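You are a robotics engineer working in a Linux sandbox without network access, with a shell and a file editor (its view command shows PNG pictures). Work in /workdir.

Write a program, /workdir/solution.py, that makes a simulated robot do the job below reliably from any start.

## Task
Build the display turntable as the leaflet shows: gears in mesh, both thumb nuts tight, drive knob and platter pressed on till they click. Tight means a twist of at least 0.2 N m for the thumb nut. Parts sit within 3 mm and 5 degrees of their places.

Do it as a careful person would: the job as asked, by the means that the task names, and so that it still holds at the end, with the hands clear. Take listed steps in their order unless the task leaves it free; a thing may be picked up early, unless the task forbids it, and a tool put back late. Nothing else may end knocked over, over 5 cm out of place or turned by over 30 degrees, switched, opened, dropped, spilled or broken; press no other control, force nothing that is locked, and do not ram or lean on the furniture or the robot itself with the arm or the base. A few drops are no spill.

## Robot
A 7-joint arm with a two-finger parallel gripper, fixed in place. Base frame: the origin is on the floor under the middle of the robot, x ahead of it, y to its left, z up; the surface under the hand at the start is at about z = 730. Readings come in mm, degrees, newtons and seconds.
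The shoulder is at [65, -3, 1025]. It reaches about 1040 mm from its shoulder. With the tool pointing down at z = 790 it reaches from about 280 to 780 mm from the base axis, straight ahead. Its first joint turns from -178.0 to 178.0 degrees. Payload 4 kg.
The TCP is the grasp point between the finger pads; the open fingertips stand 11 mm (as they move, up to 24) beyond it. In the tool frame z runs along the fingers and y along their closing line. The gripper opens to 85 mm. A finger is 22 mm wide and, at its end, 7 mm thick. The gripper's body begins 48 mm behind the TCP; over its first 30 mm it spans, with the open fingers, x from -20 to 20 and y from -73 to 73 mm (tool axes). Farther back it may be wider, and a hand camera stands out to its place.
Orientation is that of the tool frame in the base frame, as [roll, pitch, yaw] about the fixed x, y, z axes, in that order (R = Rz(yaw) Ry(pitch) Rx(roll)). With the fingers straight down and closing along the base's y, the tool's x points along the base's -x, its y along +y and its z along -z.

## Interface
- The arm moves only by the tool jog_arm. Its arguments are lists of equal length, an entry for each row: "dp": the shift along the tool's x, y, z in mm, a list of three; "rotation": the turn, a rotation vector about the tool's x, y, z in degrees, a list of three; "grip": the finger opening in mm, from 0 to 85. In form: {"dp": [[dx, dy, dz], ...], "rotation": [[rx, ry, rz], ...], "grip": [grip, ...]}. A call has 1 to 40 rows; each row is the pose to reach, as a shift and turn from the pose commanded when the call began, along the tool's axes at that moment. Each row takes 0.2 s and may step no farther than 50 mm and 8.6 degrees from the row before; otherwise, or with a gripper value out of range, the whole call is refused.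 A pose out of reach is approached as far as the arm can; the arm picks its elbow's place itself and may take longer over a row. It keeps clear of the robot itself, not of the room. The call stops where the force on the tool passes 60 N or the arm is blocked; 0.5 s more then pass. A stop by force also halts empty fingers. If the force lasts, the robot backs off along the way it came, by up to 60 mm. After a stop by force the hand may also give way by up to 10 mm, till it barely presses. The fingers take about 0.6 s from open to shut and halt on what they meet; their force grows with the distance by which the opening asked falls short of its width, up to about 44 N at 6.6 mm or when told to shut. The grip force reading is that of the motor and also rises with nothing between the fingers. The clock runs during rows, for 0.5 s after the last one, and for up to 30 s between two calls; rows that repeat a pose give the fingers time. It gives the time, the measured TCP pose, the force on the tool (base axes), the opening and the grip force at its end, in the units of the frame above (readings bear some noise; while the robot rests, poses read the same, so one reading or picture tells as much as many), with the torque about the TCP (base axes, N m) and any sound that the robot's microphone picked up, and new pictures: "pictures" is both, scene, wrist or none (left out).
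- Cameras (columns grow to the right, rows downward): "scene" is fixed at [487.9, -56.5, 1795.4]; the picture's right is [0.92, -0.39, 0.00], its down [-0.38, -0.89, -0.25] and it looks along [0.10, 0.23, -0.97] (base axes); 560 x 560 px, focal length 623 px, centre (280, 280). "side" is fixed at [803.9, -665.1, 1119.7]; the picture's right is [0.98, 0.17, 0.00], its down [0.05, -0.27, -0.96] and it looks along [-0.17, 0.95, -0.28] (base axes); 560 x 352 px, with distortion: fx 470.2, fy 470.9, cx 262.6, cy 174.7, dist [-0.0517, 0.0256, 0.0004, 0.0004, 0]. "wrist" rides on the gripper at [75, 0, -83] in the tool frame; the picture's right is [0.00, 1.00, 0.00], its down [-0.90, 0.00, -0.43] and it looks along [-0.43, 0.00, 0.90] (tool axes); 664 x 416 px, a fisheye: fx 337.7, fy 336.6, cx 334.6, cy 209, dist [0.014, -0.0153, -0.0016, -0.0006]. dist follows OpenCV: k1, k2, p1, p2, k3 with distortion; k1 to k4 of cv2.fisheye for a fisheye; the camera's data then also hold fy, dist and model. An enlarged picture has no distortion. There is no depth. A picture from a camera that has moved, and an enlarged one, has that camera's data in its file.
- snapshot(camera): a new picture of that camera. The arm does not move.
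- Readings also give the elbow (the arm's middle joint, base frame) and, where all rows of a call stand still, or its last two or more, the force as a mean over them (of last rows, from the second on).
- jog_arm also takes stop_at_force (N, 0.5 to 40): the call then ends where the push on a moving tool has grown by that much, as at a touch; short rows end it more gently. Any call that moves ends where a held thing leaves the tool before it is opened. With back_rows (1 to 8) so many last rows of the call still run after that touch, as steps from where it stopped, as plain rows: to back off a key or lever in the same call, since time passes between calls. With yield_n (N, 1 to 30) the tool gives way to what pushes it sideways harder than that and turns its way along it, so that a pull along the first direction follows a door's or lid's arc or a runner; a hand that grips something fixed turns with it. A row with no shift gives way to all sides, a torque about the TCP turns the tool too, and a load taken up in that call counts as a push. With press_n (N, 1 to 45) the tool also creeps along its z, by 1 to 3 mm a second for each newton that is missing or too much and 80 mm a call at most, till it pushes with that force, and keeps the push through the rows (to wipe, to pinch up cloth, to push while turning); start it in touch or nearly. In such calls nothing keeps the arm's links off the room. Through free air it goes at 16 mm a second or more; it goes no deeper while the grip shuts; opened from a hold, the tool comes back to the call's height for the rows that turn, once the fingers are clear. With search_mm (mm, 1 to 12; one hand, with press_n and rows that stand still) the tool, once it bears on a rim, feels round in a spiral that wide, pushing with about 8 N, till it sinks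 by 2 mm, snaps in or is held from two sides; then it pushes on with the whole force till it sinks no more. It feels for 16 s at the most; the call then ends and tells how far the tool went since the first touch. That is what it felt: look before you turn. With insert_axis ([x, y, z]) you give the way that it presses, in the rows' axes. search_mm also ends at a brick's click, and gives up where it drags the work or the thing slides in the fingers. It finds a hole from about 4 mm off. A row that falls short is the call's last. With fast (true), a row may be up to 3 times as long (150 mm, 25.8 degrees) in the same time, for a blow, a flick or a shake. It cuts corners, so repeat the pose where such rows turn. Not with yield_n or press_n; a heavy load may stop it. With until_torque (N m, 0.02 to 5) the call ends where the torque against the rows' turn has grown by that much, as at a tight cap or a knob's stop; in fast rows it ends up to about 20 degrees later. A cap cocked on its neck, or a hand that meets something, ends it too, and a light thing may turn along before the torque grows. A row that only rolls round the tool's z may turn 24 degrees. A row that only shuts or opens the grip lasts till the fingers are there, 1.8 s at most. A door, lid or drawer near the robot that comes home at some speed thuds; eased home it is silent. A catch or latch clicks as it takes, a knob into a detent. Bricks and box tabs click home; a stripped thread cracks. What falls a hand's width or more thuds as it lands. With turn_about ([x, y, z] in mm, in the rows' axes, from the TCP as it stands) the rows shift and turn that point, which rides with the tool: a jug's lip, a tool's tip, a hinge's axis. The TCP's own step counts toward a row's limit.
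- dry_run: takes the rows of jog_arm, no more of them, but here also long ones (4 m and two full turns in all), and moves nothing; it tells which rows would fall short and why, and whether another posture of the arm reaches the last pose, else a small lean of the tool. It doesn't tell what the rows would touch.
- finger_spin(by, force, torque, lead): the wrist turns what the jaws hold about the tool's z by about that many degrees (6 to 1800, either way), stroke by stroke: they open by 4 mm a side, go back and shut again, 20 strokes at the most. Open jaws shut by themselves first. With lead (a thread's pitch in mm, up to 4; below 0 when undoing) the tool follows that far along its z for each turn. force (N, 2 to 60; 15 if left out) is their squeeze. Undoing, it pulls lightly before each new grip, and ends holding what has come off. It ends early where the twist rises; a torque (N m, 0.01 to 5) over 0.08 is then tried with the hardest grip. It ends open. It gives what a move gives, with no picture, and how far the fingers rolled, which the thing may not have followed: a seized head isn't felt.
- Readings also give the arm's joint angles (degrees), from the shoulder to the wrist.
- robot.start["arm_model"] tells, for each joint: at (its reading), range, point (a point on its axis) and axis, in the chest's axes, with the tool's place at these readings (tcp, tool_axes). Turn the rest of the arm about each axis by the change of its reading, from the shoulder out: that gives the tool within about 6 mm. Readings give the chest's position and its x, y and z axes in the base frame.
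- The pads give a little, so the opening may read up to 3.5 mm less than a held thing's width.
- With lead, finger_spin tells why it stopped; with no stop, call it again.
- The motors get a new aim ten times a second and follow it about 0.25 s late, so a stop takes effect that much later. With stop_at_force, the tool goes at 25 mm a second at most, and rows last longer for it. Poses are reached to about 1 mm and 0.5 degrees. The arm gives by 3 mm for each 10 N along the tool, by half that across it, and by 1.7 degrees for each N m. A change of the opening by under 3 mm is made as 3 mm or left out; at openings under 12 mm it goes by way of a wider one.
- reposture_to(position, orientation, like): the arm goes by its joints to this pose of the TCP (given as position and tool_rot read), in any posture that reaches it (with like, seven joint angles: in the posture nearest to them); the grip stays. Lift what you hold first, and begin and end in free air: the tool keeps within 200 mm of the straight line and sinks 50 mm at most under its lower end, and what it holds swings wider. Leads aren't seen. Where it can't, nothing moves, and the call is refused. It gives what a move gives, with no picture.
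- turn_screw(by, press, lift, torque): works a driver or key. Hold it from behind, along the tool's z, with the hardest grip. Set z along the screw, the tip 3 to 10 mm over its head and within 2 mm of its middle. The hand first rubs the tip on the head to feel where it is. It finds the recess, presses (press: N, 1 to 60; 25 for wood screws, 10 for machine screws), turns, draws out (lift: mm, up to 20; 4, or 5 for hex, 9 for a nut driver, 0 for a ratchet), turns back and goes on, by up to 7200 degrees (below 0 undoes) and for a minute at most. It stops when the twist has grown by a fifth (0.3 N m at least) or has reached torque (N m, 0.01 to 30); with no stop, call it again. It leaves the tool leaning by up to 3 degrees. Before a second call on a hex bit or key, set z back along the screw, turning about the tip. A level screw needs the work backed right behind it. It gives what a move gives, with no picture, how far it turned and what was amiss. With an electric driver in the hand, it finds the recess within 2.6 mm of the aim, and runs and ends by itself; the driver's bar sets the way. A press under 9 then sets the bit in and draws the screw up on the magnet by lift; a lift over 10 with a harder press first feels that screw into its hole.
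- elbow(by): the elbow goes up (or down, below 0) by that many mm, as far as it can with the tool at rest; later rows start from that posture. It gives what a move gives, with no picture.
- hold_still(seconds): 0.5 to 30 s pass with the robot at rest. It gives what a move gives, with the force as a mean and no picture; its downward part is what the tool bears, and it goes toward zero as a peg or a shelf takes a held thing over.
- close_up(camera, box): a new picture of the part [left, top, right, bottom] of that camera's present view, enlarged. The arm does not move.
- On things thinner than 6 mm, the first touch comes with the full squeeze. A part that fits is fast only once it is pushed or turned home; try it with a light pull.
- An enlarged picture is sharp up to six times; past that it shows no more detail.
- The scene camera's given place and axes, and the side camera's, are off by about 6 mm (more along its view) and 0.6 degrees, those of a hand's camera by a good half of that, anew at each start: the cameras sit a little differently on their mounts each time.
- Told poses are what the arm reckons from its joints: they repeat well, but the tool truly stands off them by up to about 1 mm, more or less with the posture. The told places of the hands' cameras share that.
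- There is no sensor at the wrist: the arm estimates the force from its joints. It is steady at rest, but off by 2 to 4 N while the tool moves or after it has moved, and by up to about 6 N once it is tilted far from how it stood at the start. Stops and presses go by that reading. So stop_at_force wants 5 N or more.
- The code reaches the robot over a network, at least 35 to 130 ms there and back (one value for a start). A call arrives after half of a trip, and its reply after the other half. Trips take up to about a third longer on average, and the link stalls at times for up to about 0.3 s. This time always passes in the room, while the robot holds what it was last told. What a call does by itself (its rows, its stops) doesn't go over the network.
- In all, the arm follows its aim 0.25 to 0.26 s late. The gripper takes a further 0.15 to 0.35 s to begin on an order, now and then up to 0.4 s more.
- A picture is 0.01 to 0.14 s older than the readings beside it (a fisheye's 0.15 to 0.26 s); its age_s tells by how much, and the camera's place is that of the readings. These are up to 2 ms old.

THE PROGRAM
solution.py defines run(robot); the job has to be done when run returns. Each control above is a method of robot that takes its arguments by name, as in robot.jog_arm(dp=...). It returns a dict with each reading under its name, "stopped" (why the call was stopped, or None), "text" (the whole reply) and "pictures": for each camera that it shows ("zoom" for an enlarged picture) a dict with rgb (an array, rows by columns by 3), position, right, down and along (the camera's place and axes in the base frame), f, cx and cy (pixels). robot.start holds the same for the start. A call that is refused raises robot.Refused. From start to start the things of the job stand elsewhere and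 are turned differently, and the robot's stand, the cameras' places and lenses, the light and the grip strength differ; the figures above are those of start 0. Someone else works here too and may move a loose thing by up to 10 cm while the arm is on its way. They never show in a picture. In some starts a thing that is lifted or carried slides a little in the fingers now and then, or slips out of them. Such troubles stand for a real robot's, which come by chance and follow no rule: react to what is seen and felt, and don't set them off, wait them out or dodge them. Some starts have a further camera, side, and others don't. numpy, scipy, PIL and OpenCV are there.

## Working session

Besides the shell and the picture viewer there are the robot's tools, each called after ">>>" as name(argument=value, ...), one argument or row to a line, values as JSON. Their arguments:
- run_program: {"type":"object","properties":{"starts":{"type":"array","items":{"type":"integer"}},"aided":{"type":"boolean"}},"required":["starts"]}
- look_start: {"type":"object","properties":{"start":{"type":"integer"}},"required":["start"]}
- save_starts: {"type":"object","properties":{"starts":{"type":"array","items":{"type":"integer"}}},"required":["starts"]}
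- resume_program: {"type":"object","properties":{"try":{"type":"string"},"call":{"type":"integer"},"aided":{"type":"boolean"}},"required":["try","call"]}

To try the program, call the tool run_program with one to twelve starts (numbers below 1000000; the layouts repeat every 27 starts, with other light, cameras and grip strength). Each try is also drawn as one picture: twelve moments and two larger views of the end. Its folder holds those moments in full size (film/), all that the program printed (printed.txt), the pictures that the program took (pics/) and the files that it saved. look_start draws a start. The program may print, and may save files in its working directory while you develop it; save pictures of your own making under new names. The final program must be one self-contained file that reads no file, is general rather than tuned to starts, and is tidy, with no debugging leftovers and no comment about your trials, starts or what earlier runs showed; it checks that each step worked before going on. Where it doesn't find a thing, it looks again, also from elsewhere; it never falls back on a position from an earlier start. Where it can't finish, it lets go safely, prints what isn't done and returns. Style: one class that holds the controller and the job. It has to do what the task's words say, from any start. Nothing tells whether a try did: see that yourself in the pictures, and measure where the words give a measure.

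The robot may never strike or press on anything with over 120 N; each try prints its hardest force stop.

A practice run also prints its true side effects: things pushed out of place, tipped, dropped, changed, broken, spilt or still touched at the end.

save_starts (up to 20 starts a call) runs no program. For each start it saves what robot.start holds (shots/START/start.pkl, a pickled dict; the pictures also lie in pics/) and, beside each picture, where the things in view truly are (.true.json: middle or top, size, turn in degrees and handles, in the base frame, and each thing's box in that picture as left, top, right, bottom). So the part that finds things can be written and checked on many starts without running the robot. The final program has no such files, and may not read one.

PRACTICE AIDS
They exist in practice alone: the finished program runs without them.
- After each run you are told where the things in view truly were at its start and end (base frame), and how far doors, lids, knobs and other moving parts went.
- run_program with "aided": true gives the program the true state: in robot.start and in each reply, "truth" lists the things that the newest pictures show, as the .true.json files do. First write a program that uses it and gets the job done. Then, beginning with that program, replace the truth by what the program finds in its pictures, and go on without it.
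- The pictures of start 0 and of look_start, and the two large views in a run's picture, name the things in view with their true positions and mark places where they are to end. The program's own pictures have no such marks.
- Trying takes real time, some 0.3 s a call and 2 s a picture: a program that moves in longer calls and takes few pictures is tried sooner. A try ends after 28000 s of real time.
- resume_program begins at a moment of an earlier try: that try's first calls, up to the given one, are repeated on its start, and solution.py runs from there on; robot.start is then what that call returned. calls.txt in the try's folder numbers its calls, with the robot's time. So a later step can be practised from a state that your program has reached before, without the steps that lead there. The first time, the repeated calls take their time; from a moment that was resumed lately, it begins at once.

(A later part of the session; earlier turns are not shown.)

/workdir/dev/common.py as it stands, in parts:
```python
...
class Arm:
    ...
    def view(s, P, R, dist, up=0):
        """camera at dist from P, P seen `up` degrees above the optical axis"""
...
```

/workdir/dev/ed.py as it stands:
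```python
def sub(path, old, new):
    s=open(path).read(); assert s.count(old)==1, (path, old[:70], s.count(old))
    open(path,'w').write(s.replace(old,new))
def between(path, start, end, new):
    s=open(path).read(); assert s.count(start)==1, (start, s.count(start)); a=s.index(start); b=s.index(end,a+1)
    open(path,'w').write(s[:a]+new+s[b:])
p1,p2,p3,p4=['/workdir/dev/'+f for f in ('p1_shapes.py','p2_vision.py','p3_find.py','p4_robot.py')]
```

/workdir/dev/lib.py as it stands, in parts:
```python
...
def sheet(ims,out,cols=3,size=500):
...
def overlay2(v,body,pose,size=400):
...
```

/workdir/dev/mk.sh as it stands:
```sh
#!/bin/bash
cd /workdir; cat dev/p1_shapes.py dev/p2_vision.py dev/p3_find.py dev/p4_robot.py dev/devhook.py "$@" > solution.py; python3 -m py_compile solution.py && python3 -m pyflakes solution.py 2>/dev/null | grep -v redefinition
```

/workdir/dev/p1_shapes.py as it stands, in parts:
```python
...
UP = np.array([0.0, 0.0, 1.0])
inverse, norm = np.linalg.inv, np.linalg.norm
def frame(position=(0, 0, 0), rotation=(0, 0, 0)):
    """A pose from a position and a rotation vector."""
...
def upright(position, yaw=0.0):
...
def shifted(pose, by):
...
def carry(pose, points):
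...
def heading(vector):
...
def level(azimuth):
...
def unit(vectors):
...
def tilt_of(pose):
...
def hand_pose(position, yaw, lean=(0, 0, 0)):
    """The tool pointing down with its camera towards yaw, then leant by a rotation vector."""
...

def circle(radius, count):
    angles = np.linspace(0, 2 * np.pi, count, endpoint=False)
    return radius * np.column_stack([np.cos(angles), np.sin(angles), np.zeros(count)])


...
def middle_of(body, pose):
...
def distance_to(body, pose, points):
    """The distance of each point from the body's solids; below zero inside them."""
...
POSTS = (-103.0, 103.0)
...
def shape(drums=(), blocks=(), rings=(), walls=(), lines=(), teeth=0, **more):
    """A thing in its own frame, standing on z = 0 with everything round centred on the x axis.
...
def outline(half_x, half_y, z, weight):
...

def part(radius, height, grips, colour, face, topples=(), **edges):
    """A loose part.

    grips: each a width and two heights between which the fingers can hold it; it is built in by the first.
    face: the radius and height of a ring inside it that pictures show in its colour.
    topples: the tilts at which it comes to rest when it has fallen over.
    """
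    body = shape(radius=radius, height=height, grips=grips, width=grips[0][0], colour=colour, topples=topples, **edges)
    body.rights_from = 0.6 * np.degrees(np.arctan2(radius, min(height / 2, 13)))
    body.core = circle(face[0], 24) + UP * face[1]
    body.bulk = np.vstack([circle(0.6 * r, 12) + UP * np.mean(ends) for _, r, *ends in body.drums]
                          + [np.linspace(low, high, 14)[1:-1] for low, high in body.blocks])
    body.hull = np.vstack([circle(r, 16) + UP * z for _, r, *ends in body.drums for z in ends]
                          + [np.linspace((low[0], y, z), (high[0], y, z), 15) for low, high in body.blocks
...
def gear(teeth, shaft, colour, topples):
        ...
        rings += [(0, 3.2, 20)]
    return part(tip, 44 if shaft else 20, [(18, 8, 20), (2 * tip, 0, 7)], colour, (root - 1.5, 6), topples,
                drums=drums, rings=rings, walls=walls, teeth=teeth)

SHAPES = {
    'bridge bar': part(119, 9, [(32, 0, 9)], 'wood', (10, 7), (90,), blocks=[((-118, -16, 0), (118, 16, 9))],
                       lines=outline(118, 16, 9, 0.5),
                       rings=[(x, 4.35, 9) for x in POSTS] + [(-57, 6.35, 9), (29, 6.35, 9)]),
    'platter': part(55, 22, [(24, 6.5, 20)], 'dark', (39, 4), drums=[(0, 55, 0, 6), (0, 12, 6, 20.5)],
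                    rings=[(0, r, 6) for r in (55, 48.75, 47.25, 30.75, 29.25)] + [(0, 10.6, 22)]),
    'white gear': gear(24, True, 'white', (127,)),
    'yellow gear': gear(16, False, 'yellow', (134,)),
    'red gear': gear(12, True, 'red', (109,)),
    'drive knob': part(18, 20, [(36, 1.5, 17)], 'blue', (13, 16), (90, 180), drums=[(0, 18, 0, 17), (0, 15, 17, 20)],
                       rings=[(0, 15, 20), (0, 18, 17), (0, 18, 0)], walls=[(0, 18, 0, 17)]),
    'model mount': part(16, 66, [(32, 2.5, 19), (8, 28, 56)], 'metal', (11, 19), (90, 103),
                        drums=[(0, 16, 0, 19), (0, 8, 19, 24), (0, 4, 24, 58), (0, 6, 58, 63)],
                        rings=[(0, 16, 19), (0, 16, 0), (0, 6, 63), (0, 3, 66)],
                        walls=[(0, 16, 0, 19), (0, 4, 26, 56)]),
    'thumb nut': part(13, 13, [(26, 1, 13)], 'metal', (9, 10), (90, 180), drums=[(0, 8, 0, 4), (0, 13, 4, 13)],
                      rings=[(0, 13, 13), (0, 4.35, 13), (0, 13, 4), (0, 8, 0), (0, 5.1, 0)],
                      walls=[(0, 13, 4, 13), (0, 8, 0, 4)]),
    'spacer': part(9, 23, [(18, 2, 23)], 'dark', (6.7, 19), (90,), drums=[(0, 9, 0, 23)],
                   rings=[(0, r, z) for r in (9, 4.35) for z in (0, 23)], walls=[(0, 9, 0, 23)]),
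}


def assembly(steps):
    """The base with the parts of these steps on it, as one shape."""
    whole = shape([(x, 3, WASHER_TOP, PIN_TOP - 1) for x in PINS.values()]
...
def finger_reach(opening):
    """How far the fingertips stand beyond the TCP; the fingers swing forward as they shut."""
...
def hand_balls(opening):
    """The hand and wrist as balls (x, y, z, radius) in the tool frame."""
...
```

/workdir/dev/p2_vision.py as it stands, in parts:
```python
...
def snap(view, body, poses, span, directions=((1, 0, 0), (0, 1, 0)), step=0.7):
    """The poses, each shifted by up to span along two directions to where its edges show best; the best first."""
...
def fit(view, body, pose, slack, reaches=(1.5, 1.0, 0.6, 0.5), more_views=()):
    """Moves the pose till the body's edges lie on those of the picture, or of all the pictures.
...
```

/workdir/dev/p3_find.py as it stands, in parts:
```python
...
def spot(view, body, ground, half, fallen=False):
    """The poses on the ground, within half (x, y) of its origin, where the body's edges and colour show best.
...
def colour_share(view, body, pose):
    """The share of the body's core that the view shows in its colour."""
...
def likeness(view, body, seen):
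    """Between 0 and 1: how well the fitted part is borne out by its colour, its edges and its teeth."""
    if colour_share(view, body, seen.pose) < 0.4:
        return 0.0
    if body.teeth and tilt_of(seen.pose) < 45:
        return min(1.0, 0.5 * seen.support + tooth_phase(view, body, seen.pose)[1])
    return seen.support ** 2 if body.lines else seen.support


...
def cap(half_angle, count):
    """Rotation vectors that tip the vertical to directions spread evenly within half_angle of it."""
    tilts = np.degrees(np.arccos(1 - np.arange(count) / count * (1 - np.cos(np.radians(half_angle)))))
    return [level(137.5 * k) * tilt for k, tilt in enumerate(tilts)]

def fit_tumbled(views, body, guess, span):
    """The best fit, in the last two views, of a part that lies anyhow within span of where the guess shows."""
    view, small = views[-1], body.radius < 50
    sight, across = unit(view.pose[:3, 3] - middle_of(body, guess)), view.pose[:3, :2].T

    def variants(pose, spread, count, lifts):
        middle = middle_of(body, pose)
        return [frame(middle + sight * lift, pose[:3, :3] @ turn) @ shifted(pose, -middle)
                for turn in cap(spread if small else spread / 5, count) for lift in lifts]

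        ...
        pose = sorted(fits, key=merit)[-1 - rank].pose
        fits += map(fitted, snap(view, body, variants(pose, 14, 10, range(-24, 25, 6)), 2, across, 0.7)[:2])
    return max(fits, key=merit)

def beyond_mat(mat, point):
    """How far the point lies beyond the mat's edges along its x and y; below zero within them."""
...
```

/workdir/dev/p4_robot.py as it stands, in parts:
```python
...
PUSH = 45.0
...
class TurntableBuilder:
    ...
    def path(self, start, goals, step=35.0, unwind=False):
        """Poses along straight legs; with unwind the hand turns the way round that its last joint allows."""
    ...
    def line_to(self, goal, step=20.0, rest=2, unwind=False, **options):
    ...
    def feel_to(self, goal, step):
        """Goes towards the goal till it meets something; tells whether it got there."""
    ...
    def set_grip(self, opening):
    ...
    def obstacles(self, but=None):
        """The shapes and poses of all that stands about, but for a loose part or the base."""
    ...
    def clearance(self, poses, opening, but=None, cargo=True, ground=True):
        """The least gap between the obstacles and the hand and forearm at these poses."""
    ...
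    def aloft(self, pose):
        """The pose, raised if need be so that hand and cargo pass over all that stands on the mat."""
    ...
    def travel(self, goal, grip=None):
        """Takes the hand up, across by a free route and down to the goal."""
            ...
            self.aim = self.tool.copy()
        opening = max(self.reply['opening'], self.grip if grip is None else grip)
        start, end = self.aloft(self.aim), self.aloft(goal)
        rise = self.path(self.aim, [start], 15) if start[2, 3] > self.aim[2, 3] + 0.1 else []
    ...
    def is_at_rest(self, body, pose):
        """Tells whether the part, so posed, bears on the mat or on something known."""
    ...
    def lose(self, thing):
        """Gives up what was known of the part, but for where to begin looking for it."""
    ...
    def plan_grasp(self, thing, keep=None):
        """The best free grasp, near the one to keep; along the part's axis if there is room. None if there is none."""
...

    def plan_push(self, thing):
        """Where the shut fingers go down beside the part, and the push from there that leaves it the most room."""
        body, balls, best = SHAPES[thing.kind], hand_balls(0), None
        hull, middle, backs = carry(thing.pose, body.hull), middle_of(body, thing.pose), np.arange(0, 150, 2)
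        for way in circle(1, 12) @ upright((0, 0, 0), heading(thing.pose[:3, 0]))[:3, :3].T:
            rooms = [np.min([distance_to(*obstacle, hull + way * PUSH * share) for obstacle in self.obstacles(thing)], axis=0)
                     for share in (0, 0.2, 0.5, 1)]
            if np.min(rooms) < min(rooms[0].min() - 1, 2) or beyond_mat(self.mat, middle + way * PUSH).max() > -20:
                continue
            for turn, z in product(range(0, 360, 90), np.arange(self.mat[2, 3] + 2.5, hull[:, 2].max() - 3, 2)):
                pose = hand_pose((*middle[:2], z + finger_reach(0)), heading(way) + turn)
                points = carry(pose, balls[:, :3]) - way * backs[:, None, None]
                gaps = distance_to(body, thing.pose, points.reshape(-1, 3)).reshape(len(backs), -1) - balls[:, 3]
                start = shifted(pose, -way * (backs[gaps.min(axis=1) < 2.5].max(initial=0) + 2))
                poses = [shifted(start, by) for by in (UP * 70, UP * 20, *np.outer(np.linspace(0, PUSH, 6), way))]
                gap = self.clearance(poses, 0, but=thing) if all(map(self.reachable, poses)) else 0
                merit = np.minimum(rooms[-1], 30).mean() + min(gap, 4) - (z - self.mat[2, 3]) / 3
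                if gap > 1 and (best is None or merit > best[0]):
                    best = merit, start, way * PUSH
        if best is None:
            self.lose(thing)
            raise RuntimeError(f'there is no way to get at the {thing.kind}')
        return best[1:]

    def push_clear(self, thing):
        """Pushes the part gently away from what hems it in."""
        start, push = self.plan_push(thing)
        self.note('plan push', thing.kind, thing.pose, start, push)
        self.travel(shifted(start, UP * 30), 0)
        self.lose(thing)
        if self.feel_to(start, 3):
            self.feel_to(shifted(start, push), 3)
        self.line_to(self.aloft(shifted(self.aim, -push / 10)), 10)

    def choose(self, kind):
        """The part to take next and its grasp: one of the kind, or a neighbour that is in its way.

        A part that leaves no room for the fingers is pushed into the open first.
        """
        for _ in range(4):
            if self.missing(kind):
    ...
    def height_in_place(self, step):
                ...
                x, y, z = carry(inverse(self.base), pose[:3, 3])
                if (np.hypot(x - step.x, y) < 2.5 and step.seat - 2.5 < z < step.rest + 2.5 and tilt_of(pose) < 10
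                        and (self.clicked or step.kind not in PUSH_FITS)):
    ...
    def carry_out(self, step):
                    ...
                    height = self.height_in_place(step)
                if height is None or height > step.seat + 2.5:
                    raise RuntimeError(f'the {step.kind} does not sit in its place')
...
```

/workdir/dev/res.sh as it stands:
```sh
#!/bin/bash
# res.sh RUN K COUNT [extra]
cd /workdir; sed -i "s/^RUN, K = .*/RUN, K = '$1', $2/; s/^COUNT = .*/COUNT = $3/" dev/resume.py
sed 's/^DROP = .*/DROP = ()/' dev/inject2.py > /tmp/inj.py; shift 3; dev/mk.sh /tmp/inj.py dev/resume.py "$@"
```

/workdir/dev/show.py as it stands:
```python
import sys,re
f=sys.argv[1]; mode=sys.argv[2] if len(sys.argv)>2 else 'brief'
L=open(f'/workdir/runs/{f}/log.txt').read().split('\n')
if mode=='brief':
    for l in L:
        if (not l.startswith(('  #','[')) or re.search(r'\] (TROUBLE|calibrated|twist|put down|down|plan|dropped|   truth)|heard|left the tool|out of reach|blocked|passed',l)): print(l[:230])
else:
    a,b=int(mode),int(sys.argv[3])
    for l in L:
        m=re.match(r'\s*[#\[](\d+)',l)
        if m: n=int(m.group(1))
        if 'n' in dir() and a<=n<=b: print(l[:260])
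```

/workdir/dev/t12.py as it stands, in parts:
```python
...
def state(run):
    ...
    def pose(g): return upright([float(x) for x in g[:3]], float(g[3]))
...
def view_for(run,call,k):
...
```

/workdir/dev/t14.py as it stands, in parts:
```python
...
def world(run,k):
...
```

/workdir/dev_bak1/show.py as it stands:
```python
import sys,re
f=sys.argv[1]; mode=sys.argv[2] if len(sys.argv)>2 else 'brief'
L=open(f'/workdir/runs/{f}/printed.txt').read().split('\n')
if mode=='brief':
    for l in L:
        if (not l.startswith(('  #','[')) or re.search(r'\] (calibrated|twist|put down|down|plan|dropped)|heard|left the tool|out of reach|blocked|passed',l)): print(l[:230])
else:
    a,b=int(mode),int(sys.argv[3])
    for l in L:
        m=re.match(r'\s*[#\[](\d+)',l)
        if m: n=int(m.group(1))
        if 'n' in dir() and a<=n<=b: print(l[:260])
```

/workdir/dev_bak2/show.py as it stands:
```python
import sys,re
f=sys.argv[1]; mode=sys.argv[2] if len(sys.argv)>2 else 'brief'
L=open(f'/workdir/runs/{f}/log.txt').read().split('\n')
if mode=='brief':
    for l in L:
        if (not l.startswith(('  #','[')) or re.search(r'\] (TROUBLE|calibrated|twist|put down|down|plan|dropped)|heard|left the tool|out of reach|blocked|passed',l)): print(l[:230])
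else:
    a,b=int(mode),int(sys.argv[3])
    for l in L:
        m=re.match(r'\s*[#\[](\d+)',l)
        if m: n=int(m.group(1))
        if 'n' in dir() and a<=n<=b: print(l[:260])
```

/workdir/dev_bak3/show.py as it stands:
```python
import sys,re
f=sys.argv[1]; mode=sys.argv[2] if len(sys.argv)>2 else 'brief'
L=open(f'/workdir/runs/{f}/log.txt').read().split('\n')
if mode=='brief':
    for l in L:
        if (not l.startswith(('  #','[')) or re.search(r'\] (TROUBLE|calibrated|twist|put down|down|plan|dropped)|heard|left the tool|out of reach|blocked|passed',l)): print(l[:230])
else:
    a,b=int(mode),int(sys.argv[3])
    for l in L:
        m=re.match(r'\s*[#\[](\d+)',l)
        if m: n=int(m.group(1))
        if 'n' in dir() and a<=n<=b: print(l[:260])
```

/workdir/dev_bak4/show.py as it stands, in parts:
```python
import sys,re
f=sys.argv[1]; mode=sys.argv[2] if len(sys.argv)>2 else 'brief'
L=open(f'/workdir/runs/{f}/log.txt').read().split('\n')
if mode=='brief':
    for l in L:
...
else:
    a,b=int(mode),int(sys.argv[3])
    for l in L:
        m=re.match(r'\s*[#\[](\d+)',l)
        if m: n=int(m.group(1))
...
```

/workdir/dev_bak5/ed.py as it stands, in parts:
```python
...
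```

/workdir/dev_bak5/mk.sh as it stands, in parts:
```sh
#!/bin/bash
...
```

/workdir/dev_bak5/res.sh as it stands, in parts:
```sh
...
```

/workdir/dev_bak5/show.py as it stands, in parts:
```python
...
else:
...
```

View /tmp/m.png

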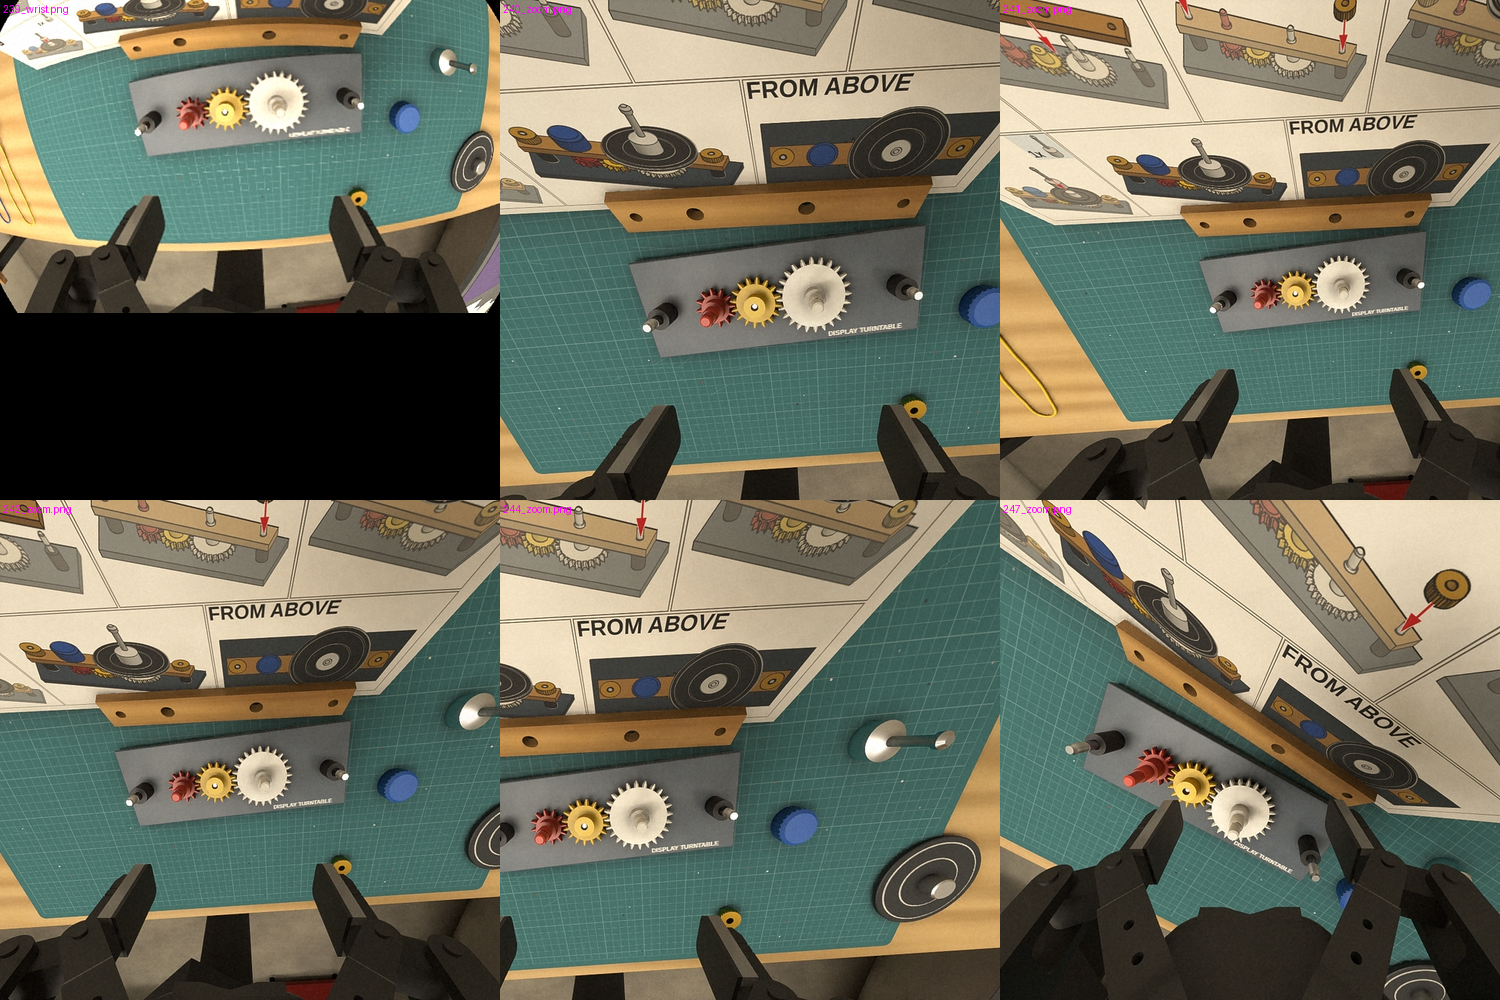

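```bash
cd /workdir; grep -n -i "bridge\|leaflet" runs/032_start35/*.txt | grep -v log.txt | grep -v printed | head; ls runs/032_start35; cat > dev/t18.py <<'E'
"""on-edge bar fits"""
import sys; sys.path.insert(0,'/workdir/dev')
from t12 import *
from t14 import tipped
body=SHAPES['bridge bar']
run='032_start35'
base,mat,leaflet=state(run)
print(base[:3,3],leaflet[:3,3],heading(leaflet[:3,0]), carry(inverse(leaflet),(584,455,747)), carry(inverse(base),(584,455,747)))
ims=[]
for call in (203,209):
    v,base,mat=view_for(run,call,5)
    for yaw in (-47.15,132.85):
      for s in (90,-90):
        p=upright((584,455,747),yaw)@frame(rotation=(s,0,0))@frame((0,0,-4.5))
        q=snap(v,body,[shifted(p,UP*z) for z in (-4,0,4)],8)[0]
        seen=fit(v,body,q,(5,5,5,5,5,1),(2,1.5,1,.6))
        print(call,yaw,s,round(seen.support,2),seen.count,middle_of(body,seen.pose).round(1),round(tilt_of(seen.pose)))
        if seen.count>60: ims.append(overlay2(v,body,seen.pose,500))
sheet(ims,'/tmp/m.png',2,700)
E
python3 dev/t18.py
```

```text
calls.txt
film
film.png
log.txt
pics
printed.txt
solution.py
[534.6  401.22 732.62] [549.36 499.3  732.62] -47.41 [56.05686686 -4.47741866 14.38      ] [-0.42154913 73.02376802 14.38      ]
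203 -47.15 90 0.8 30 [576.4 450.1 743. ] 90
203 -47.15 -90 1.0 24 [589.6 452.9 747. ] 90
203 132.85 90 1.0 24 [589.6 452.9 747. ] 90
203 132.85 -90 0.8 30 [576.4 450.1 743. ] 90
209 -47.15 90 1.0 21 [584.6 447.2 743. ] 90
209 -47.15 -90 1.0 132 [584.8 454.5 742.5] 96
209 132.85 90 1.0 131 [584.9 454.4 742.5] 96
209 132.85 -90 1.0 21 [584.6 447.2 743. ] 90
```

View /tmp/m.png

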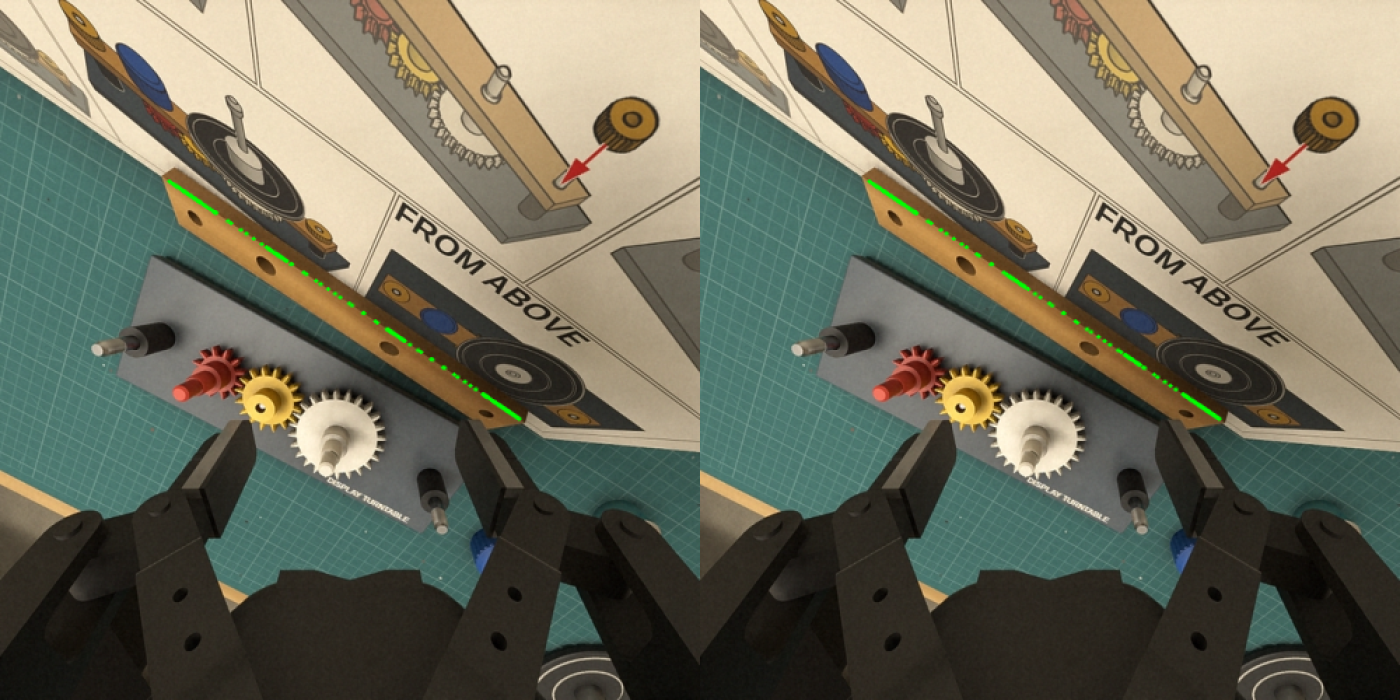

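```bash
cd /workdir; cat > dev/t18.py <<'E'
"""leaning bar fits"""
import sys; sys.path.insert(0,'/workdir/dev')
from t12 import *
body=SHAPES['bridge bar']
run='032_start35'
base,mat,leaflet=state(run)
ims=[]
for call in (203,209):
    v,base,mat=view_for(run,call,5)
    best=None
    for yaw in (-47.15,132.85):
      for s in (30,40,50,60,-30,-40,-50,-60):
        p=upright((584,455,747),yaw)@frame(rotation=(s,0,0))@frame((0,0,-4.5))
        q=snap(v,body,[shifted(p,UP*z) for z in (-4,0,4)],8)[0]
        seen=fit(v,body,q,(5,5,5,5,5,1),(2,1.5,1,.6))
        if seen.support>0.7 and seen.count>60: print(call,yaw,s,round(seen.support,2),seen.count,middle_of(body,seen.pose).round(1),round(tilt_of(seen.pose)),colour_share(v,body,seen.pose))
        if best is None or (seen.support-.4)*seen.count>(best.support-.4)*best.count: best=seen
    ims.append(overlay2(v,body,best.pose,700))
sheet(ims,'/tmp/m.png',2,700)
v,base,mat=view_for(run,202,5)
g=upright((534,400,mat[2,3]),heading(mat[:3,0]))
c=spot(v,body,g,(220,220),True)
for m,p in c[:14]: print(round(float(m),2),np.round(middle_of(body,p)),round(tilt_of(p)),round(heading(p[:3,0])),round(colour_share(v,body,p),2))
E
python3 dev/t18.py
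```

```text
203 -47.15 30 1.0 194 [584.9 454.3 747.5] 49 1.0
203 -47.15 40 1.0 194 [584.9 454.3 747.4] 49 1.0
203 -47.15 50 1.0 194 [584.9 454.3 747.4] 50 1.0
203 -47.15 60 1.0 194 [584.9 454.3 747.4] 50 1.0
209 -47.15 30 1.0 166 [584.9 454.2 747.8] 50 1.0
209 -47.15 40 1.0 166 [584.9 454.1 747.8] 50 1.0
209 -47.15 50 1.0 166 [584.9 454.1 747.8] 50 1.0
209 -47.15 60 1.0 166 [584.9 454.1 747.8] 50 1.0
0.78 [682. 534. 749.] 90 -138 0.0
0.73 [668. 577. 749.] 90 42 0.0
0.73 [654. 591. 749.] 90 45 0.0
0.7 [617. 621. 749.] 90 -135 0.0
0.69 [631. 607. 749.] 90 45 0.0
0.68 [589. 455. 749.] 90 132 1.0
0.68 [732. 503. 749.] 90 -140 0.0
0.63 [592. 596. 749.] 90 -135 0.08
0.58 [571. 487. 749.] 90 -45 0.58
0.58 [790. 398. 749.] 90 -155 0.08
0.56 [386. 273. 746.] 40 -45 1.0
0.55 [525. 533. 749.] 90 125 0.58
0.55 [370. 289. 746.] 40 -45 1.0
0.54 [819. 412. 749.] 90 -148 0.0
```

View /tmp/m.png

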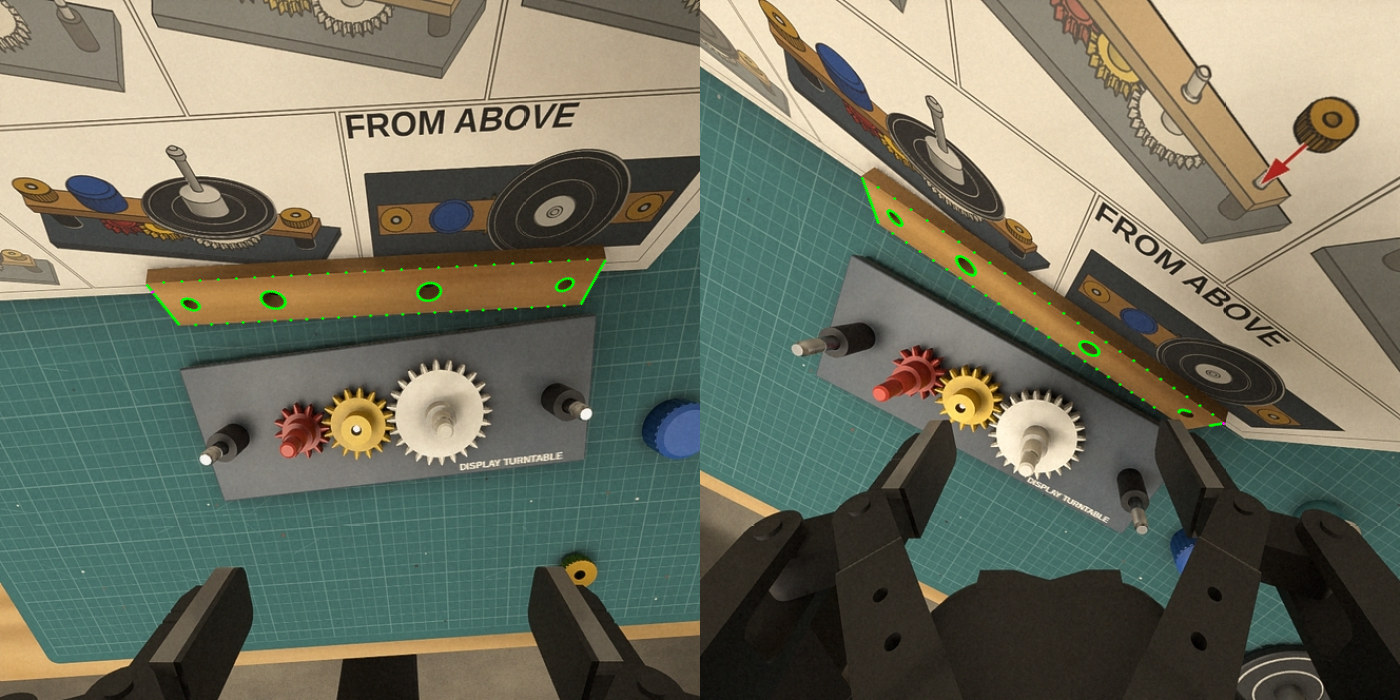

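```bash
cd /workdir; cp -r dev dev_bak6; cat > /tmp/e.py <<'E'
import sys; sys.path.insert(0,'/workdir/dev')
from ed import *
sub(p1,'''def circle(radius, count):
    angles = np.linspace(0, 2 * np.pi, count, endpoint=False)
    return radius * np.column_stack([np.cos(angles), np.sin(angles), np.zeros(count)])
''','''def circle(radius, count=24, z=0.0):
    angles = np.linspace(0, 2 * np.pi, count, endpoint=False)
    return np.column_stack([radius * np.cos(angles), radius * np.sin(angles), np.full(count, z)])
''')
sub(p1,'def part(radius, height, grips, colour, face, topples=(), **edges):','def part(radius, height, grips, colour, core, topples=(), **edges):')
sub(p1,'    face: the radius and height of a ring inside it that pictures show in its colour.\n','    core: points inside it that pictures from above show in its colour.\n')
sub(p1,'''    body = shape(radius=radius, height=height, grips=grips, width=grips[0][0], colour=colour, topples=topples, **edges)
''','''    body = shape(radius=radius, height=height, grips=grips, width=grips[0][0], colour=colour, core=core,
                 topples=topples, **edges)
''')
sub(p1,'    body.core = circle(face[0], 24) + UP * face[1]\n','')
sub(p1,'circle(0.6 * r, 12) + UP * np.mean(ends)','circle(0.6 * r, 12, np.mean(ends))')
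sub(p1,'circle(r, 16) + UP * z for','circle(r, 16, z) for')
sub(p1,'colour, (root - 1.5, 6), topples,','colour, circle(root - 1.5, z=6), topples,')
between(p1,'SHAPES = {','def assembly','''SHAPES = {
    'bridge bar': part(119, 9, [(32, 0, 9)], 'wood', np.array(list(product(range(-110, 111, 20), (-10, 10), [7]))),
                       (90,), blocks=[((-118, -16, 0), (118, 16, 9))], lines=outline(118, 16, 9, 0.5),
                       rings=[(x, 4.35, 9) for x in POSTS] + [(-57, 6.35, 9), (29, 6.35, 9)]),
    'platter': part(55, 22, [(24, 6.5, 20)], 'dark', circle(39, z=4), drums=[(0, 55, 0, 6), (0, 12, 6, 20.5)],
                    rings=[(0, r, 6) for r in (55, 48.75, 47.25, 30.75, 29.25)] + [(0, 10.6, 22)]),
    'white gear': gear(24, True, 'white', (127,)),
    'yellow gear': gear(16, False, 'yellow', (134,)),
    'red gear': gear(12, True, 'red', (109,)),
    'drive knob': part(18, 20, [(36, 1.5, 17)], 'blue', circle(13, z=16), (90, 180),
                       drums=[(0, 18, 0, 17), (0, 15, 17, 20)],
                       rings=[(0, 15, 20), (0, 18, 17), (0, 18, 0)], walls=[(0, 18, 0, 17)]),
    'model mount': part(16, 66, [(32, 2.5, 19), (8, 28, 56)], 'metal', circle(11, z=19), (90, 103),
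                        drums=[(0, 16, 0, 19), (0, 8, 19, 24), (0, 4, 24, 58), (0, 6, 58, 63)],
                        rings=[(0, 16, 19), (0, 16, 0), (0, 6, 63), (0, 3, 66)],
                        walls=[(0, 16, 0, 19), (0, 4, 26, 56)]),
    'thumb nut': part(13, 13, [(26, 1, 13)], 'metal', circle(9, z=10), (90, 180), drums=[(0, 8, 0, 4), (0, 13, 4, 13)],
                      rings=[(0, 13, 13), (0, 4.35, 13), (0, 13, 4), (0, 8, 0), (0, 5.1, 0)],
                      walls=[(0, 13, 4, 13), (0, 8, 0, 4)]),
    'spacer': part(9, 23, [(18, 2, 23)], 'dark', circle(6.7, z=19), (90,), drums=[(0, 9, 0, 23)],
                   rings=[(0, r, z) for r in (9, 4.35) for z in (0, 23)], walls=[(0, 9, 0, 23)]),
}


''')
sub(p3,'''    if colour_share(view, body, seen.pose) < 0.4:
        return 0.0
''','''    edge_on = unit(view.pose[:3, 3] - seen.pose[:3, 3]) @ seen.pose[:3, 2] < 0.2
    if colour_share(view, body, seen.pose) < (0.5 if body.lines else 0.4) or body.lines and edge_on:
        return 0.0
''')
sub(p3,'    return seen.support ** 2 if body.lines else seen.support\n','    return seen.support\n')
sub(p3,'''    return [level(137.5 * k) * tilt for k, tilt in enumerate(tilts)]''','''    return np.array([level(137.5 * k) * tilt for k, tilt in enumerate(tilts)])''')
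sub(p3,'''    sight, across = unit(view.pose[:3, 3] - middle_of(body, guess)), view.pose[:3, :2].T
''','''    sight, across = unit(view.pose[:3, 3] - middle_of(body, guess)), view.pose[:3, :2].T
    sway = 1.0 if small else (0.6, 0.12, 0) if body.lines else 0.2
''')
sub(p3,'for turn in cap(spread if small else spread / 5, count) for lift in lifts]','for turn in cap(spread, count) * sway for lift in lifts]')
sub(p3,'''        fits += map(fitted, snap(view, body, variants(pose, 14, 10, range(-24, 25, 6)), 2, across, 0.7)[:2])
''','''        poses = variants(pose, 14, 10, range(-24, 25, 6)) + [pose @ upright((0, 0, 0), 180)]
        fits += map(fitted, snap(view, body, poses, 2, across, 0.7)[:2])
''')
sub(p4,'''        opening = max(self.reply['opening'], self.grip if grip is None else grip)
''','''        if grip == 0:
            self.set_grip(0)
        opening = max(self.reply['opening'], self.grip if grip is None else grip)
''')
sub(p4,'step.seat - 2.5 < z < step.rest + 2.5','step.seat - 3.5 < z < step.rest + 3.5')
E
python3 /tmp/e.py; dev/mk.sh
cat > dev/t18.py <<'E'
"""leaning bar fits"""
import sys; sys.path.insert(0,'/workdir/dev')
from t12 import *
body=SHAPES['bridge bar']
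run='032_start35'
v,base,mat=view_for(run,202,5)
g=upright((534,400,mat[2,3]),heading(mat[:3,0]))
c=[(m,p) for m,p in spot(v,body,g,(220,220),True) if colour_share(v,body,p)>0.4]
for m,p in c[:6]: print(round(float(m),2),np.round(middle_of(body,p)),round(tilt_of(p)),round(heading(p[:3,0])),round(colour_share(v,body,p),2))
v1=view_for(run,203,5)[0]; v2=view_for(run,209,5)[0]
for m,p in c[:3]:
    t=time.time(); s=fit_tumbled([v1],body,p,20); print(round(time.time()-t,1),s.support,s.count,middle_of(body,s.pose).round(1),tilt_of(s.pose),likeness(v1,body,s))
    s=fit_tumbled([v1,v2],body,s.pose,20); print('   ',s.support,s.count,middle_of(body,s.pose).round(1),tilt_of(s.pose),likeness(v2,body,s))
E
python3 dev/t18.py; python3 dev/t15.py 032 | cut -c1-900
```

```text
0.68 [589. 455. 749.] 90 132 1.0
0.58 [571. 487. 749.] 90 -45 0.58
0.56 [386. 273. 746.] 40 -45 1.0
0.55 [525. 533. 749.] 90 125 0.58
0.55 [370. 289. 746.] 40 -45 1.0
0.44 [647. 386. 749.] 90 125 0.67
4.2 0.9966442953020134 194 [584.9 454.3 747.4] 49.51305473837901 0.9966442953020134
    0.9966442953020134 360 [584.9 454.3 747.6] 49.637260861475085 0.9966442953020134
3.6 1.0 133 [564.  491.5 781.8] 94.41290885197459 0.0
    0.4805194805194805 291 [588.6 494.9 824.1] 2.1727269360269084 0.4805194805194805
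4.2 0.49407114624505927 149 [403.4 301.2 764. ] 0.7840172775287099 0.49407114624505927
    0.0 0 [406.2 302.5 744.7] 0.7840172775287099 0.0
white gear 12 | accepted: like pct [1. 1. 1.] dz [-0.2 -0.1  0.   0.2  0.2] dxy [0.4 0.6 0.8]
    near: []
yellow gear 14 | accepted: like pct [0.98 0.99 1.  ] dz [-0.1 -0.1  0.   0.2  0.2] dxy [0.3 0.5 0.7]
    near: []
red gear 12 | accepted: like pct [0.91 0.91 0.93] dz [-0.1 -0.   0.1  0.2  0.3] dxy [0.2 0.5 0.6]
    near: []
spacer 30 | accepted: like pct [0.81 0.81 0.88] dz [-0.9 -0.1  0.   0.1  0.1] dxy [0.6 1.1 1.5]
    near: []
bridge bar 32 | accepted: like pct [0.66 0.69 0.81] dz [-0.1 -0.   0.2  2.6  2.8] dxy [0.7 1.  1.2]
    near: [(0.56, 1.0, 0.4, '032_start40', '183'), (0.64, 1.0, 0.6, '032_start40', '188'), (0.64, 1.0, 3.1, '032_start40', '190'), (0.65, 1.0, 0.2, '032_start38', '168'), (0.66, 1.0, 2.8, '032_start40', '185'), (0.71, 1.0, 0.2, '032_start36', '169'), (0.71, 1.0, 0.1, '032_start46', '180')]
thumb nut 42 | accepted: like pct [0.89 0.9  0.94] dz [-1.1 -0.3  3.2  7.5  7.6] dxy [0.5 1.3 1.7]
    near: []
drive knob 10 | accepted: like pct [0.85 0.87 0.9 ] dz [-0.2 -0.2  0.   0.5  0.5] dxy [0.4 0.6 0.6]
    near: []
platter 16 | accepted: like pct [0.87 0.87 0.88] dz [-0.2 -0.2 -0.1  0.1  0.1] dxy [0.3 0.6 0.6]
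    near: []
model mount 21 | accepted: like pct [0.94 0.94 0.97] dz [-0.2 -0.2 -0.1  0.2  0.4] dxy [0.4 0.6 0.6]
    near: []
```

```bash
cd /workdir; cat > /tmp/e.py <<'E'
import sys; sys.path.insert(0,'/workdir/dev')
from ed import *
sub(p4,'''        if grip == 0:
            self.set_grip(0)
''','')
sub(p4,'height > step.seat + 2.5','height > step.seat + 3.5')
between(p4,'    def plan_push(self, thing):','    def choose(self, kind):','''    def plan_push(self, thing):
        """Where the shut fingers go down beside the part, and the push from there that leaves it the most room.

        A part is pushed at its foot, and along its axis if it lies; the bar on its edge is pushed over.
        """
        body, balls, best = SHAPES[thing.kind], hand_balls(0), None
        hull, middle, backs = carry(thing.pose, body.hull), middle_of(body, thing.pose), np.arange(0, 150, 2)
        best_z = self.mat[2, 3] + (21 if body.lines and tilt_of(thing.pose) > 70 else 0)
        for way in carry(upright((0, 0, 0), heading(thing.pose[:3, 0])), circle(1, 12)):
            rooms = [np.min([distance_to(*each, hull + way * PUSH * share) for each in self.obstacles(thing)], axis=0)
                     for share in (0, 0.2, 0.5, 1)]
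            if np.min(rooms) < min(rooms[0].min() - 1, 2) or beyond_mat(self.mat, middle + way * PUSH).max() > -20:
                continue
            worth = np.minimum(rooms[-1], 30).mean() + 3 * abs(way @ thing.pose[:3, 2])
            for turn, z in product(range(0, 360, 90), np.arange(self.mat[2, 3] + 2.5, hull[:, 2].max() - 3, 2)):
                pose = hand_pose((*middle[:2], z + finger_reach(0)), heading(way) + turn)
                points = carry(pose, balls[:, :3]) - way * backs[:, None, None]
                gaps = distance_to(body, thing.pose, points.reshape(-1, 3)).reshape(len(backs), -1) - balls[:, 3]
                start = shifted(pose, -way * (backs[gaps.min(axis=1) < 2.5].max(initial=0) + 2))
                poses = [shifted(start, by) for by in (UP * 70, UP * 20, *np.outer(np.linspace(0, PUSH, 6), way))]
                gap = self.clearance(poses, 0, but=thing) if all(map(self.reachable, poses)) else 0
                merit = worth + min(gap, 4) - abs(z - best_z) / 3
                if gap > 1 and (best is None or merit > best[0]):
                    best = merit, start, way * PUSH
        if best is None:
            raise RuntimeError(f'there is no way to get at the {thing.kind}')
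        return best[1:]

    def push_clear(self, thing):
        """Pushes the part gently away from what hems it in; it has to be looked for anew after that."""
        try:
            start, push = self.plan_push(thing)
            self.note('plan push', thing.kind, thing.pose, start, push)
            self.set_grip(0)
            self.travel(shifted(start, UP * 30))
        finally:
            self.lose(thing)
        if self.feel_to(start, 3):
            self.feel_to(shifted(start, push), 3)
        self.line_to(self.aloft(shifted(self.aim, -push / 10)), 10)

''')
E
python3 /tmp/e.py; dev/mk.sh
cat > dev/t19.py <<'E'
import sys; sys.path.insert(0,'/workdir/dev')
from t14 import *
b=world('032_start35',5); body=SHAPES['bridge bar']
for d in (0,45,90,135,180):
    p=upright(np.array((584.9,454.3,747.5))+level(-47.15)*d,-47.15)@frame(rotation=(49.6,0,0))@frame((0,0,-4.5))
    t=SimpleNamespace(kind='bridge bar',pose=p); b.loose=[t]
    g=b.plan_grasp(t)
    print(d,b.is_at_rest(body,p) , g and (g.along,g.gap))
    try: s,push=b.plan_push(t); print('   ',s[:3,3].round(1),round(heading(s[:3,0])),push.round(1),round(b.clearance([s],0,but=t),1))
    except RuntimeError as e: print(e)
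    b.loose=[]; print('   rest',b.is_at_rest(body,p))
E
python3 dev/t19.py; cat dev/inject2.py
```

```text
0 False None
    [495.1 551.1 783.3] -47 [ 30.6 -33.    0. ] 2.4
   rest True
45 False None
    [525.7 518.1 783.3] -47 [ 30.6 -33.    0. ] 2.2
   rest True
90 False None
    [556.3 485.1 783.3] -47 [ 30.6 -33.    0. ] 2.1
   rest True
135 False None
    [586.9 452.1 783.3] -47 [ 30.6 -33.    0. ] 1.9
   rest True
180 False None
    [617.5 419.1 783.3] -47 [ 30.6 -33.    0. ] 1.7
   rest True

_set_on = TurntableBuilder.set_on
_dropped = []
DROP = range(6, 11)
def _index(step): return [s is step for s in STEPS].index(True)
def set_on(self, step):
    i = _index(step)
    rng = np.random.default_rng(int(abs(self.robot.start['joint angles'][1]) * 10) % 1000 * 20 + i)
    if i in DROP and i not in _dropped:
        _dropped.append(i)
        yaw = self.plan_insertion(step)
        start, goal = self.aloft(self.aim), self.aloft(self.stand_off(step, yaw))
        poses = self.path(self.aim, [start], 15) + self.route(start, goal, self.held.width) + [goal] * 2
        k = int(rng.integers(1, len(poses)))
        poses = (poses + [goal] * 3)[:k + 3]
        if len(poses) > 30:
            self.jog(poses[:-20]); poses = poses[-20:]
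        rows = [inverse(self.aim) @ pose for pose in poses]
        self.read(self.robot.jog_arm(dp=[r[:3, 3].tolist() for r in rows], rotation=[rotation_of(r).tolist() for r in rows],
                                     grip=[0.0] * (len(rows) - 3) + [self.held.width + 16] * 3))
        self.aim = self.tool.copy() if self.reply['stopped'] else poses[-1]
        self.note('dropped', step.kind, self.tool @ self.held.pose, k)
        self.set_grip(self.held.width + 16)
        self.robot.snapshot(camera='wrist'); self.truth_note(step.kind)
        self.set_grip(0)
    _set_on(self, step)
TurntableBuilder.set_on = set_on
def truth_note(self, kind, near=None):
    for t in self.robot.truth or []:
        if t['name'] == kind and (near is None or norm(np.array(t['centre'][:2]) - near[:2]) < 60):
            self.note('   truth', kind, t['centre'], 'tilt', t.get('tilt'), 'on base', np.round(carry(inverse(self.base), t['centre'])))
TurntableBuilder.truth_note = truth_note
_approach = TurntableBuilder.approach
def approach(self, thing, plan):
    result = _approach(self, thing, plan)
    self.truth_note(thing.kind, thing.pose[:3, 3])
    return result
TurntableBuilder.approach = approach
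_carry_out = TurntableBuilder.carry_out
def carry_out(self, step):
    try:
        _carry_out(self, step)
    except LookupError as trouble:
        print('HELPED', trouble); self.note('TROUBLE HELPED', trouble)
        self.stand_aside(-40); self.robot.snapshot(camera='scene'); self.truth_note(step.kind)
        body = SHAPES[step.kind]
        known = [middle_of(body, t.pose) for t in self.loose] + [self.place_of(s, s.seat + SHAPES[s.kind].height / 2) for s in self.fitted]
        c = np.array(max((t['centre'] for t in self.robot.truth if t['name'] == step.kind), key=lambda c: min(norm(k - c) for k in known)))
        views, pose = [], upright(c - UP * body.height / 2)
        for turn in (0, 60, -60):
            if self.go_and_face(c, 190, self.bearing(c) + turn):
                pose, like = self.glance(body, views, shifted(pose, c - middle_of(body, pose)))
        self.loose.append(SimpleNamespace(kind=step.kind, pose=pose))
        _carry_out(self, step)
TurntableBuilder.carry_out = carry_out
```

```bash
cd /workdir; dev/res.sh 032_start35 5 1; sed -n 195,203p runs/032_start35/calls.txt
```

```text
195 371.5 s jog_arm
196 373.5 s jog_arm
197 377.4 s jog_arm
198 377.5 s close_up
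199 380.7 s jog_arm
200 380.8 s close_up
201 384.2 s jog_arm
202 384.4 s snapshot
203 390.2 s close_up
```

>>> resume_program(
  try="032_start35",
  call=201,
)

```text
start 35: the program crashed; ended at 1069 s after 200 calls; force stops 0; side effects: none; picture: runs/033_start35/film.png
truly, at the start (base frame, mm): turntable base middle [534.0, 401.0, 760.0], turned -43.0 degrees; red gear middle [434.0, 756.0, 754.0], turned 96.0 degrees; yellow gear middle [266.0, 390.0, 742.0], turned 48.0 degrees; white gear middle [366.0, 551.0, 754.0], turned 135.0 degrees; bridge bar middle [402.0, 367.0, 736.0], turned 121.0 degrees; spacer middle [278.0, 578.0, 743.0], turned -32.0 degrees; spacer middle [239.0, 463.0, 743.0], turned 63.0 degrees; model mount middle [737.0, 264.0, 765.0], turned 54.0 degrees; thumb nut middle [811.0, 389.0, 738.0], turned 177.0 degrees; thumb nut middle [533.0, 213.0, 738.0], turned 33.0 degrees; drive knob middle [648.0, 253.0, 742.0], turned 150.0 degrees; platter middle [709.0, 77.0, 743.0], turned 147.0 degrees; leaflet middle [618.0, 564.0, 865.0], turned -47.0 degrees
truly, at the end (base frame, mm): turntable base middle [534.0, 401.0, 760.0], turned -43.0 degrees; red gear middle [492.0, 440.0, 768.0], turned 19.0 degrees; yellow gear middle [518.0, 416.0, 756.0], turned 103.0 degrees; white gear middle [555.0, 382.0, 768.0], turned 121.0 degrees; bridge bar middle [371.0, 665.0, 736.0], turned -46.0 degrees; spacer middle [609.0, 331.0, 755.0], turned -57.0 degrees; spacer middle [458.0, 471.0, 755.0], turned 23.0 degrees; model mount middle [737.0, 264.0, 765.0], turned 54.0 degrees; thumb nut middle [811.0, 389.0, 738.0], turned 177.0 degrees; thumb nut middle [533.0, 213.0, 738.0], turned 33.0 degrees; drive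 knob middle [648.0, 253.0, 742.0], turned 150.0 degrees; platter middle [709.0, 77.0, 743.0], turned 147.0 degrees; yellow plug middle [257.0, 731.0, 736.0], turned -45.0 degrees; yellow plug middle [229.0, 759.0, 736.0], turned -45.0 degrees; yellow lead middle [156.0, 658.0, 732.0]; leaflet middle [619.0, 565.0, 865.0], turned -47.0 degrees
there is no free grasp on the bridge bar; trying again
there is no free grasp on the bridge bar; trying again
there is no way to get at the bridge bar; trying again
there is no way to get at the bridge bar; trying again
there is no way to get at the bridge bar; trying again
there is no way to get at the bridge bar; trying again
there is no way to get at the bridge bar; trying again
Traceback (most recent call last):
  File "solution.py", line 1749, in run
    b.carry_out(step)
    ~~~~~~~~~~~^^^^^^
  File "solution.py", line 1712, in carry_out
    _carry_out(self, step)
    ~~~~~~~~~~^^^^^^^^^^^^
  File "solution.py", line 1612, in carry_out
    raise RuntimeError(f'giving up on the {step.kind}')
RuntimeError: giving up on the bridge bar
```

```bash
cd /workdir; python3 dev/show.py 033_start35 | cut -c1-200
```

```text
[37] plan push bridge bar (587.34 456.48 745.19 | yaw -47.17 tip -32.05 -29.67) (495.08 550.95 783.31 | yaw -47.17 tip 0.00 0.00) [31.0, -33.0, 0.0]
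[51] plan push bridge bar (588.59 455.13 744.55 | yaw -47.39 tip -31.33 -28.95) (675.50 355.72 783.31 | yaw 132.61 tip -0.00 -0.00) [-30.0, 33.0, 0.0]
[65] plan push bridge bar (575.36 463.58 742.12 | yaw -47.36 tip -26.59 -24.54) (662.68 364.54 779.31 | yaw 132.64 tip -0.00 -0.00) [-30.0, 33.0, 0.0]
[79] plan push bridge bar (566.61 470.05 741.49 | yaw -47.36 tip -23.29 -21.69) (654.20 371.24 777.31 | yaw 132.64 tip -0.00 -0.00) [-30.0, 33.0, 0.0]
[84] TROUBLE there is no free grasp on the bridge bar
[99] plan push bridge bar (560.30 475.97 741.11 | yaw -47.38 tip -22.34 -20.72) (647.93 377.21 775.31 | yaw 132.62 tip -0.00 -0.00) [-30.0, 33.0, 0.0]
[114] plan push bridge bar (535.76 498.60 739.60 | yaw -47.29 tip -18.14 -16.83) (623.87 400.28 771.31 | yaw 132.71 tip -0.00 -0.00) [-31.0, 33.0, 0.0]
[122] plan push bridge bar (504.55 526.71 737.08 | yaw -47.21 tip -11.38 -10.59) (593.33 429.02 765.31 | yaw 132.79 tip -0.00 -0.00) [-31.0, 33.0, 0.0]
[130] plan push bridge bar (489.04 539.75 732.62 | yaw -47.14 tip 0.00 0.00) (578.83 443.00 761.31 | yaw 132.86 tip -0.00 -0.00) [-31.0, 33.0, 0.0]
[135] TROUBLE there is no free grasp on the bridge bar
[143] plan push bridge bar (459.74 570.89 732.70 | yaw -46.99 tip 0.00 0.00) (549.78 474.36 761.31 | yaw 133.01 tip -0.00 -0.00) [-31.0, 33.0, 0.0]
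[151] plan push bridge bar (430.85 602.52 732.78 | yaw -46.90 tip 0.00 0.00) (521.05 506.14 761.31 | yaw 133.10 tip -0.00 -0.00) [-31.0, 33.0, 0.0]
[159] plan push bridge bar (401.57 633.58 732.73 | yaw -46.64 tip 0.00 0.00) (492.20 537.61 761.31 | yaw 133.36 tip -0.00 -0.00) [-31.0, 33.0, 0.0]
[167] TROUBLE there is no way to get at the bridge bar
[175] TROUBLE there is no way to get at the bridge bar
[183] TROUBLE there is no way to get at the bridge bar
[191] TROUBLE there is no way to get at the bridge bar
[199] TROUBLE there is no way to get at the bridge bar
```

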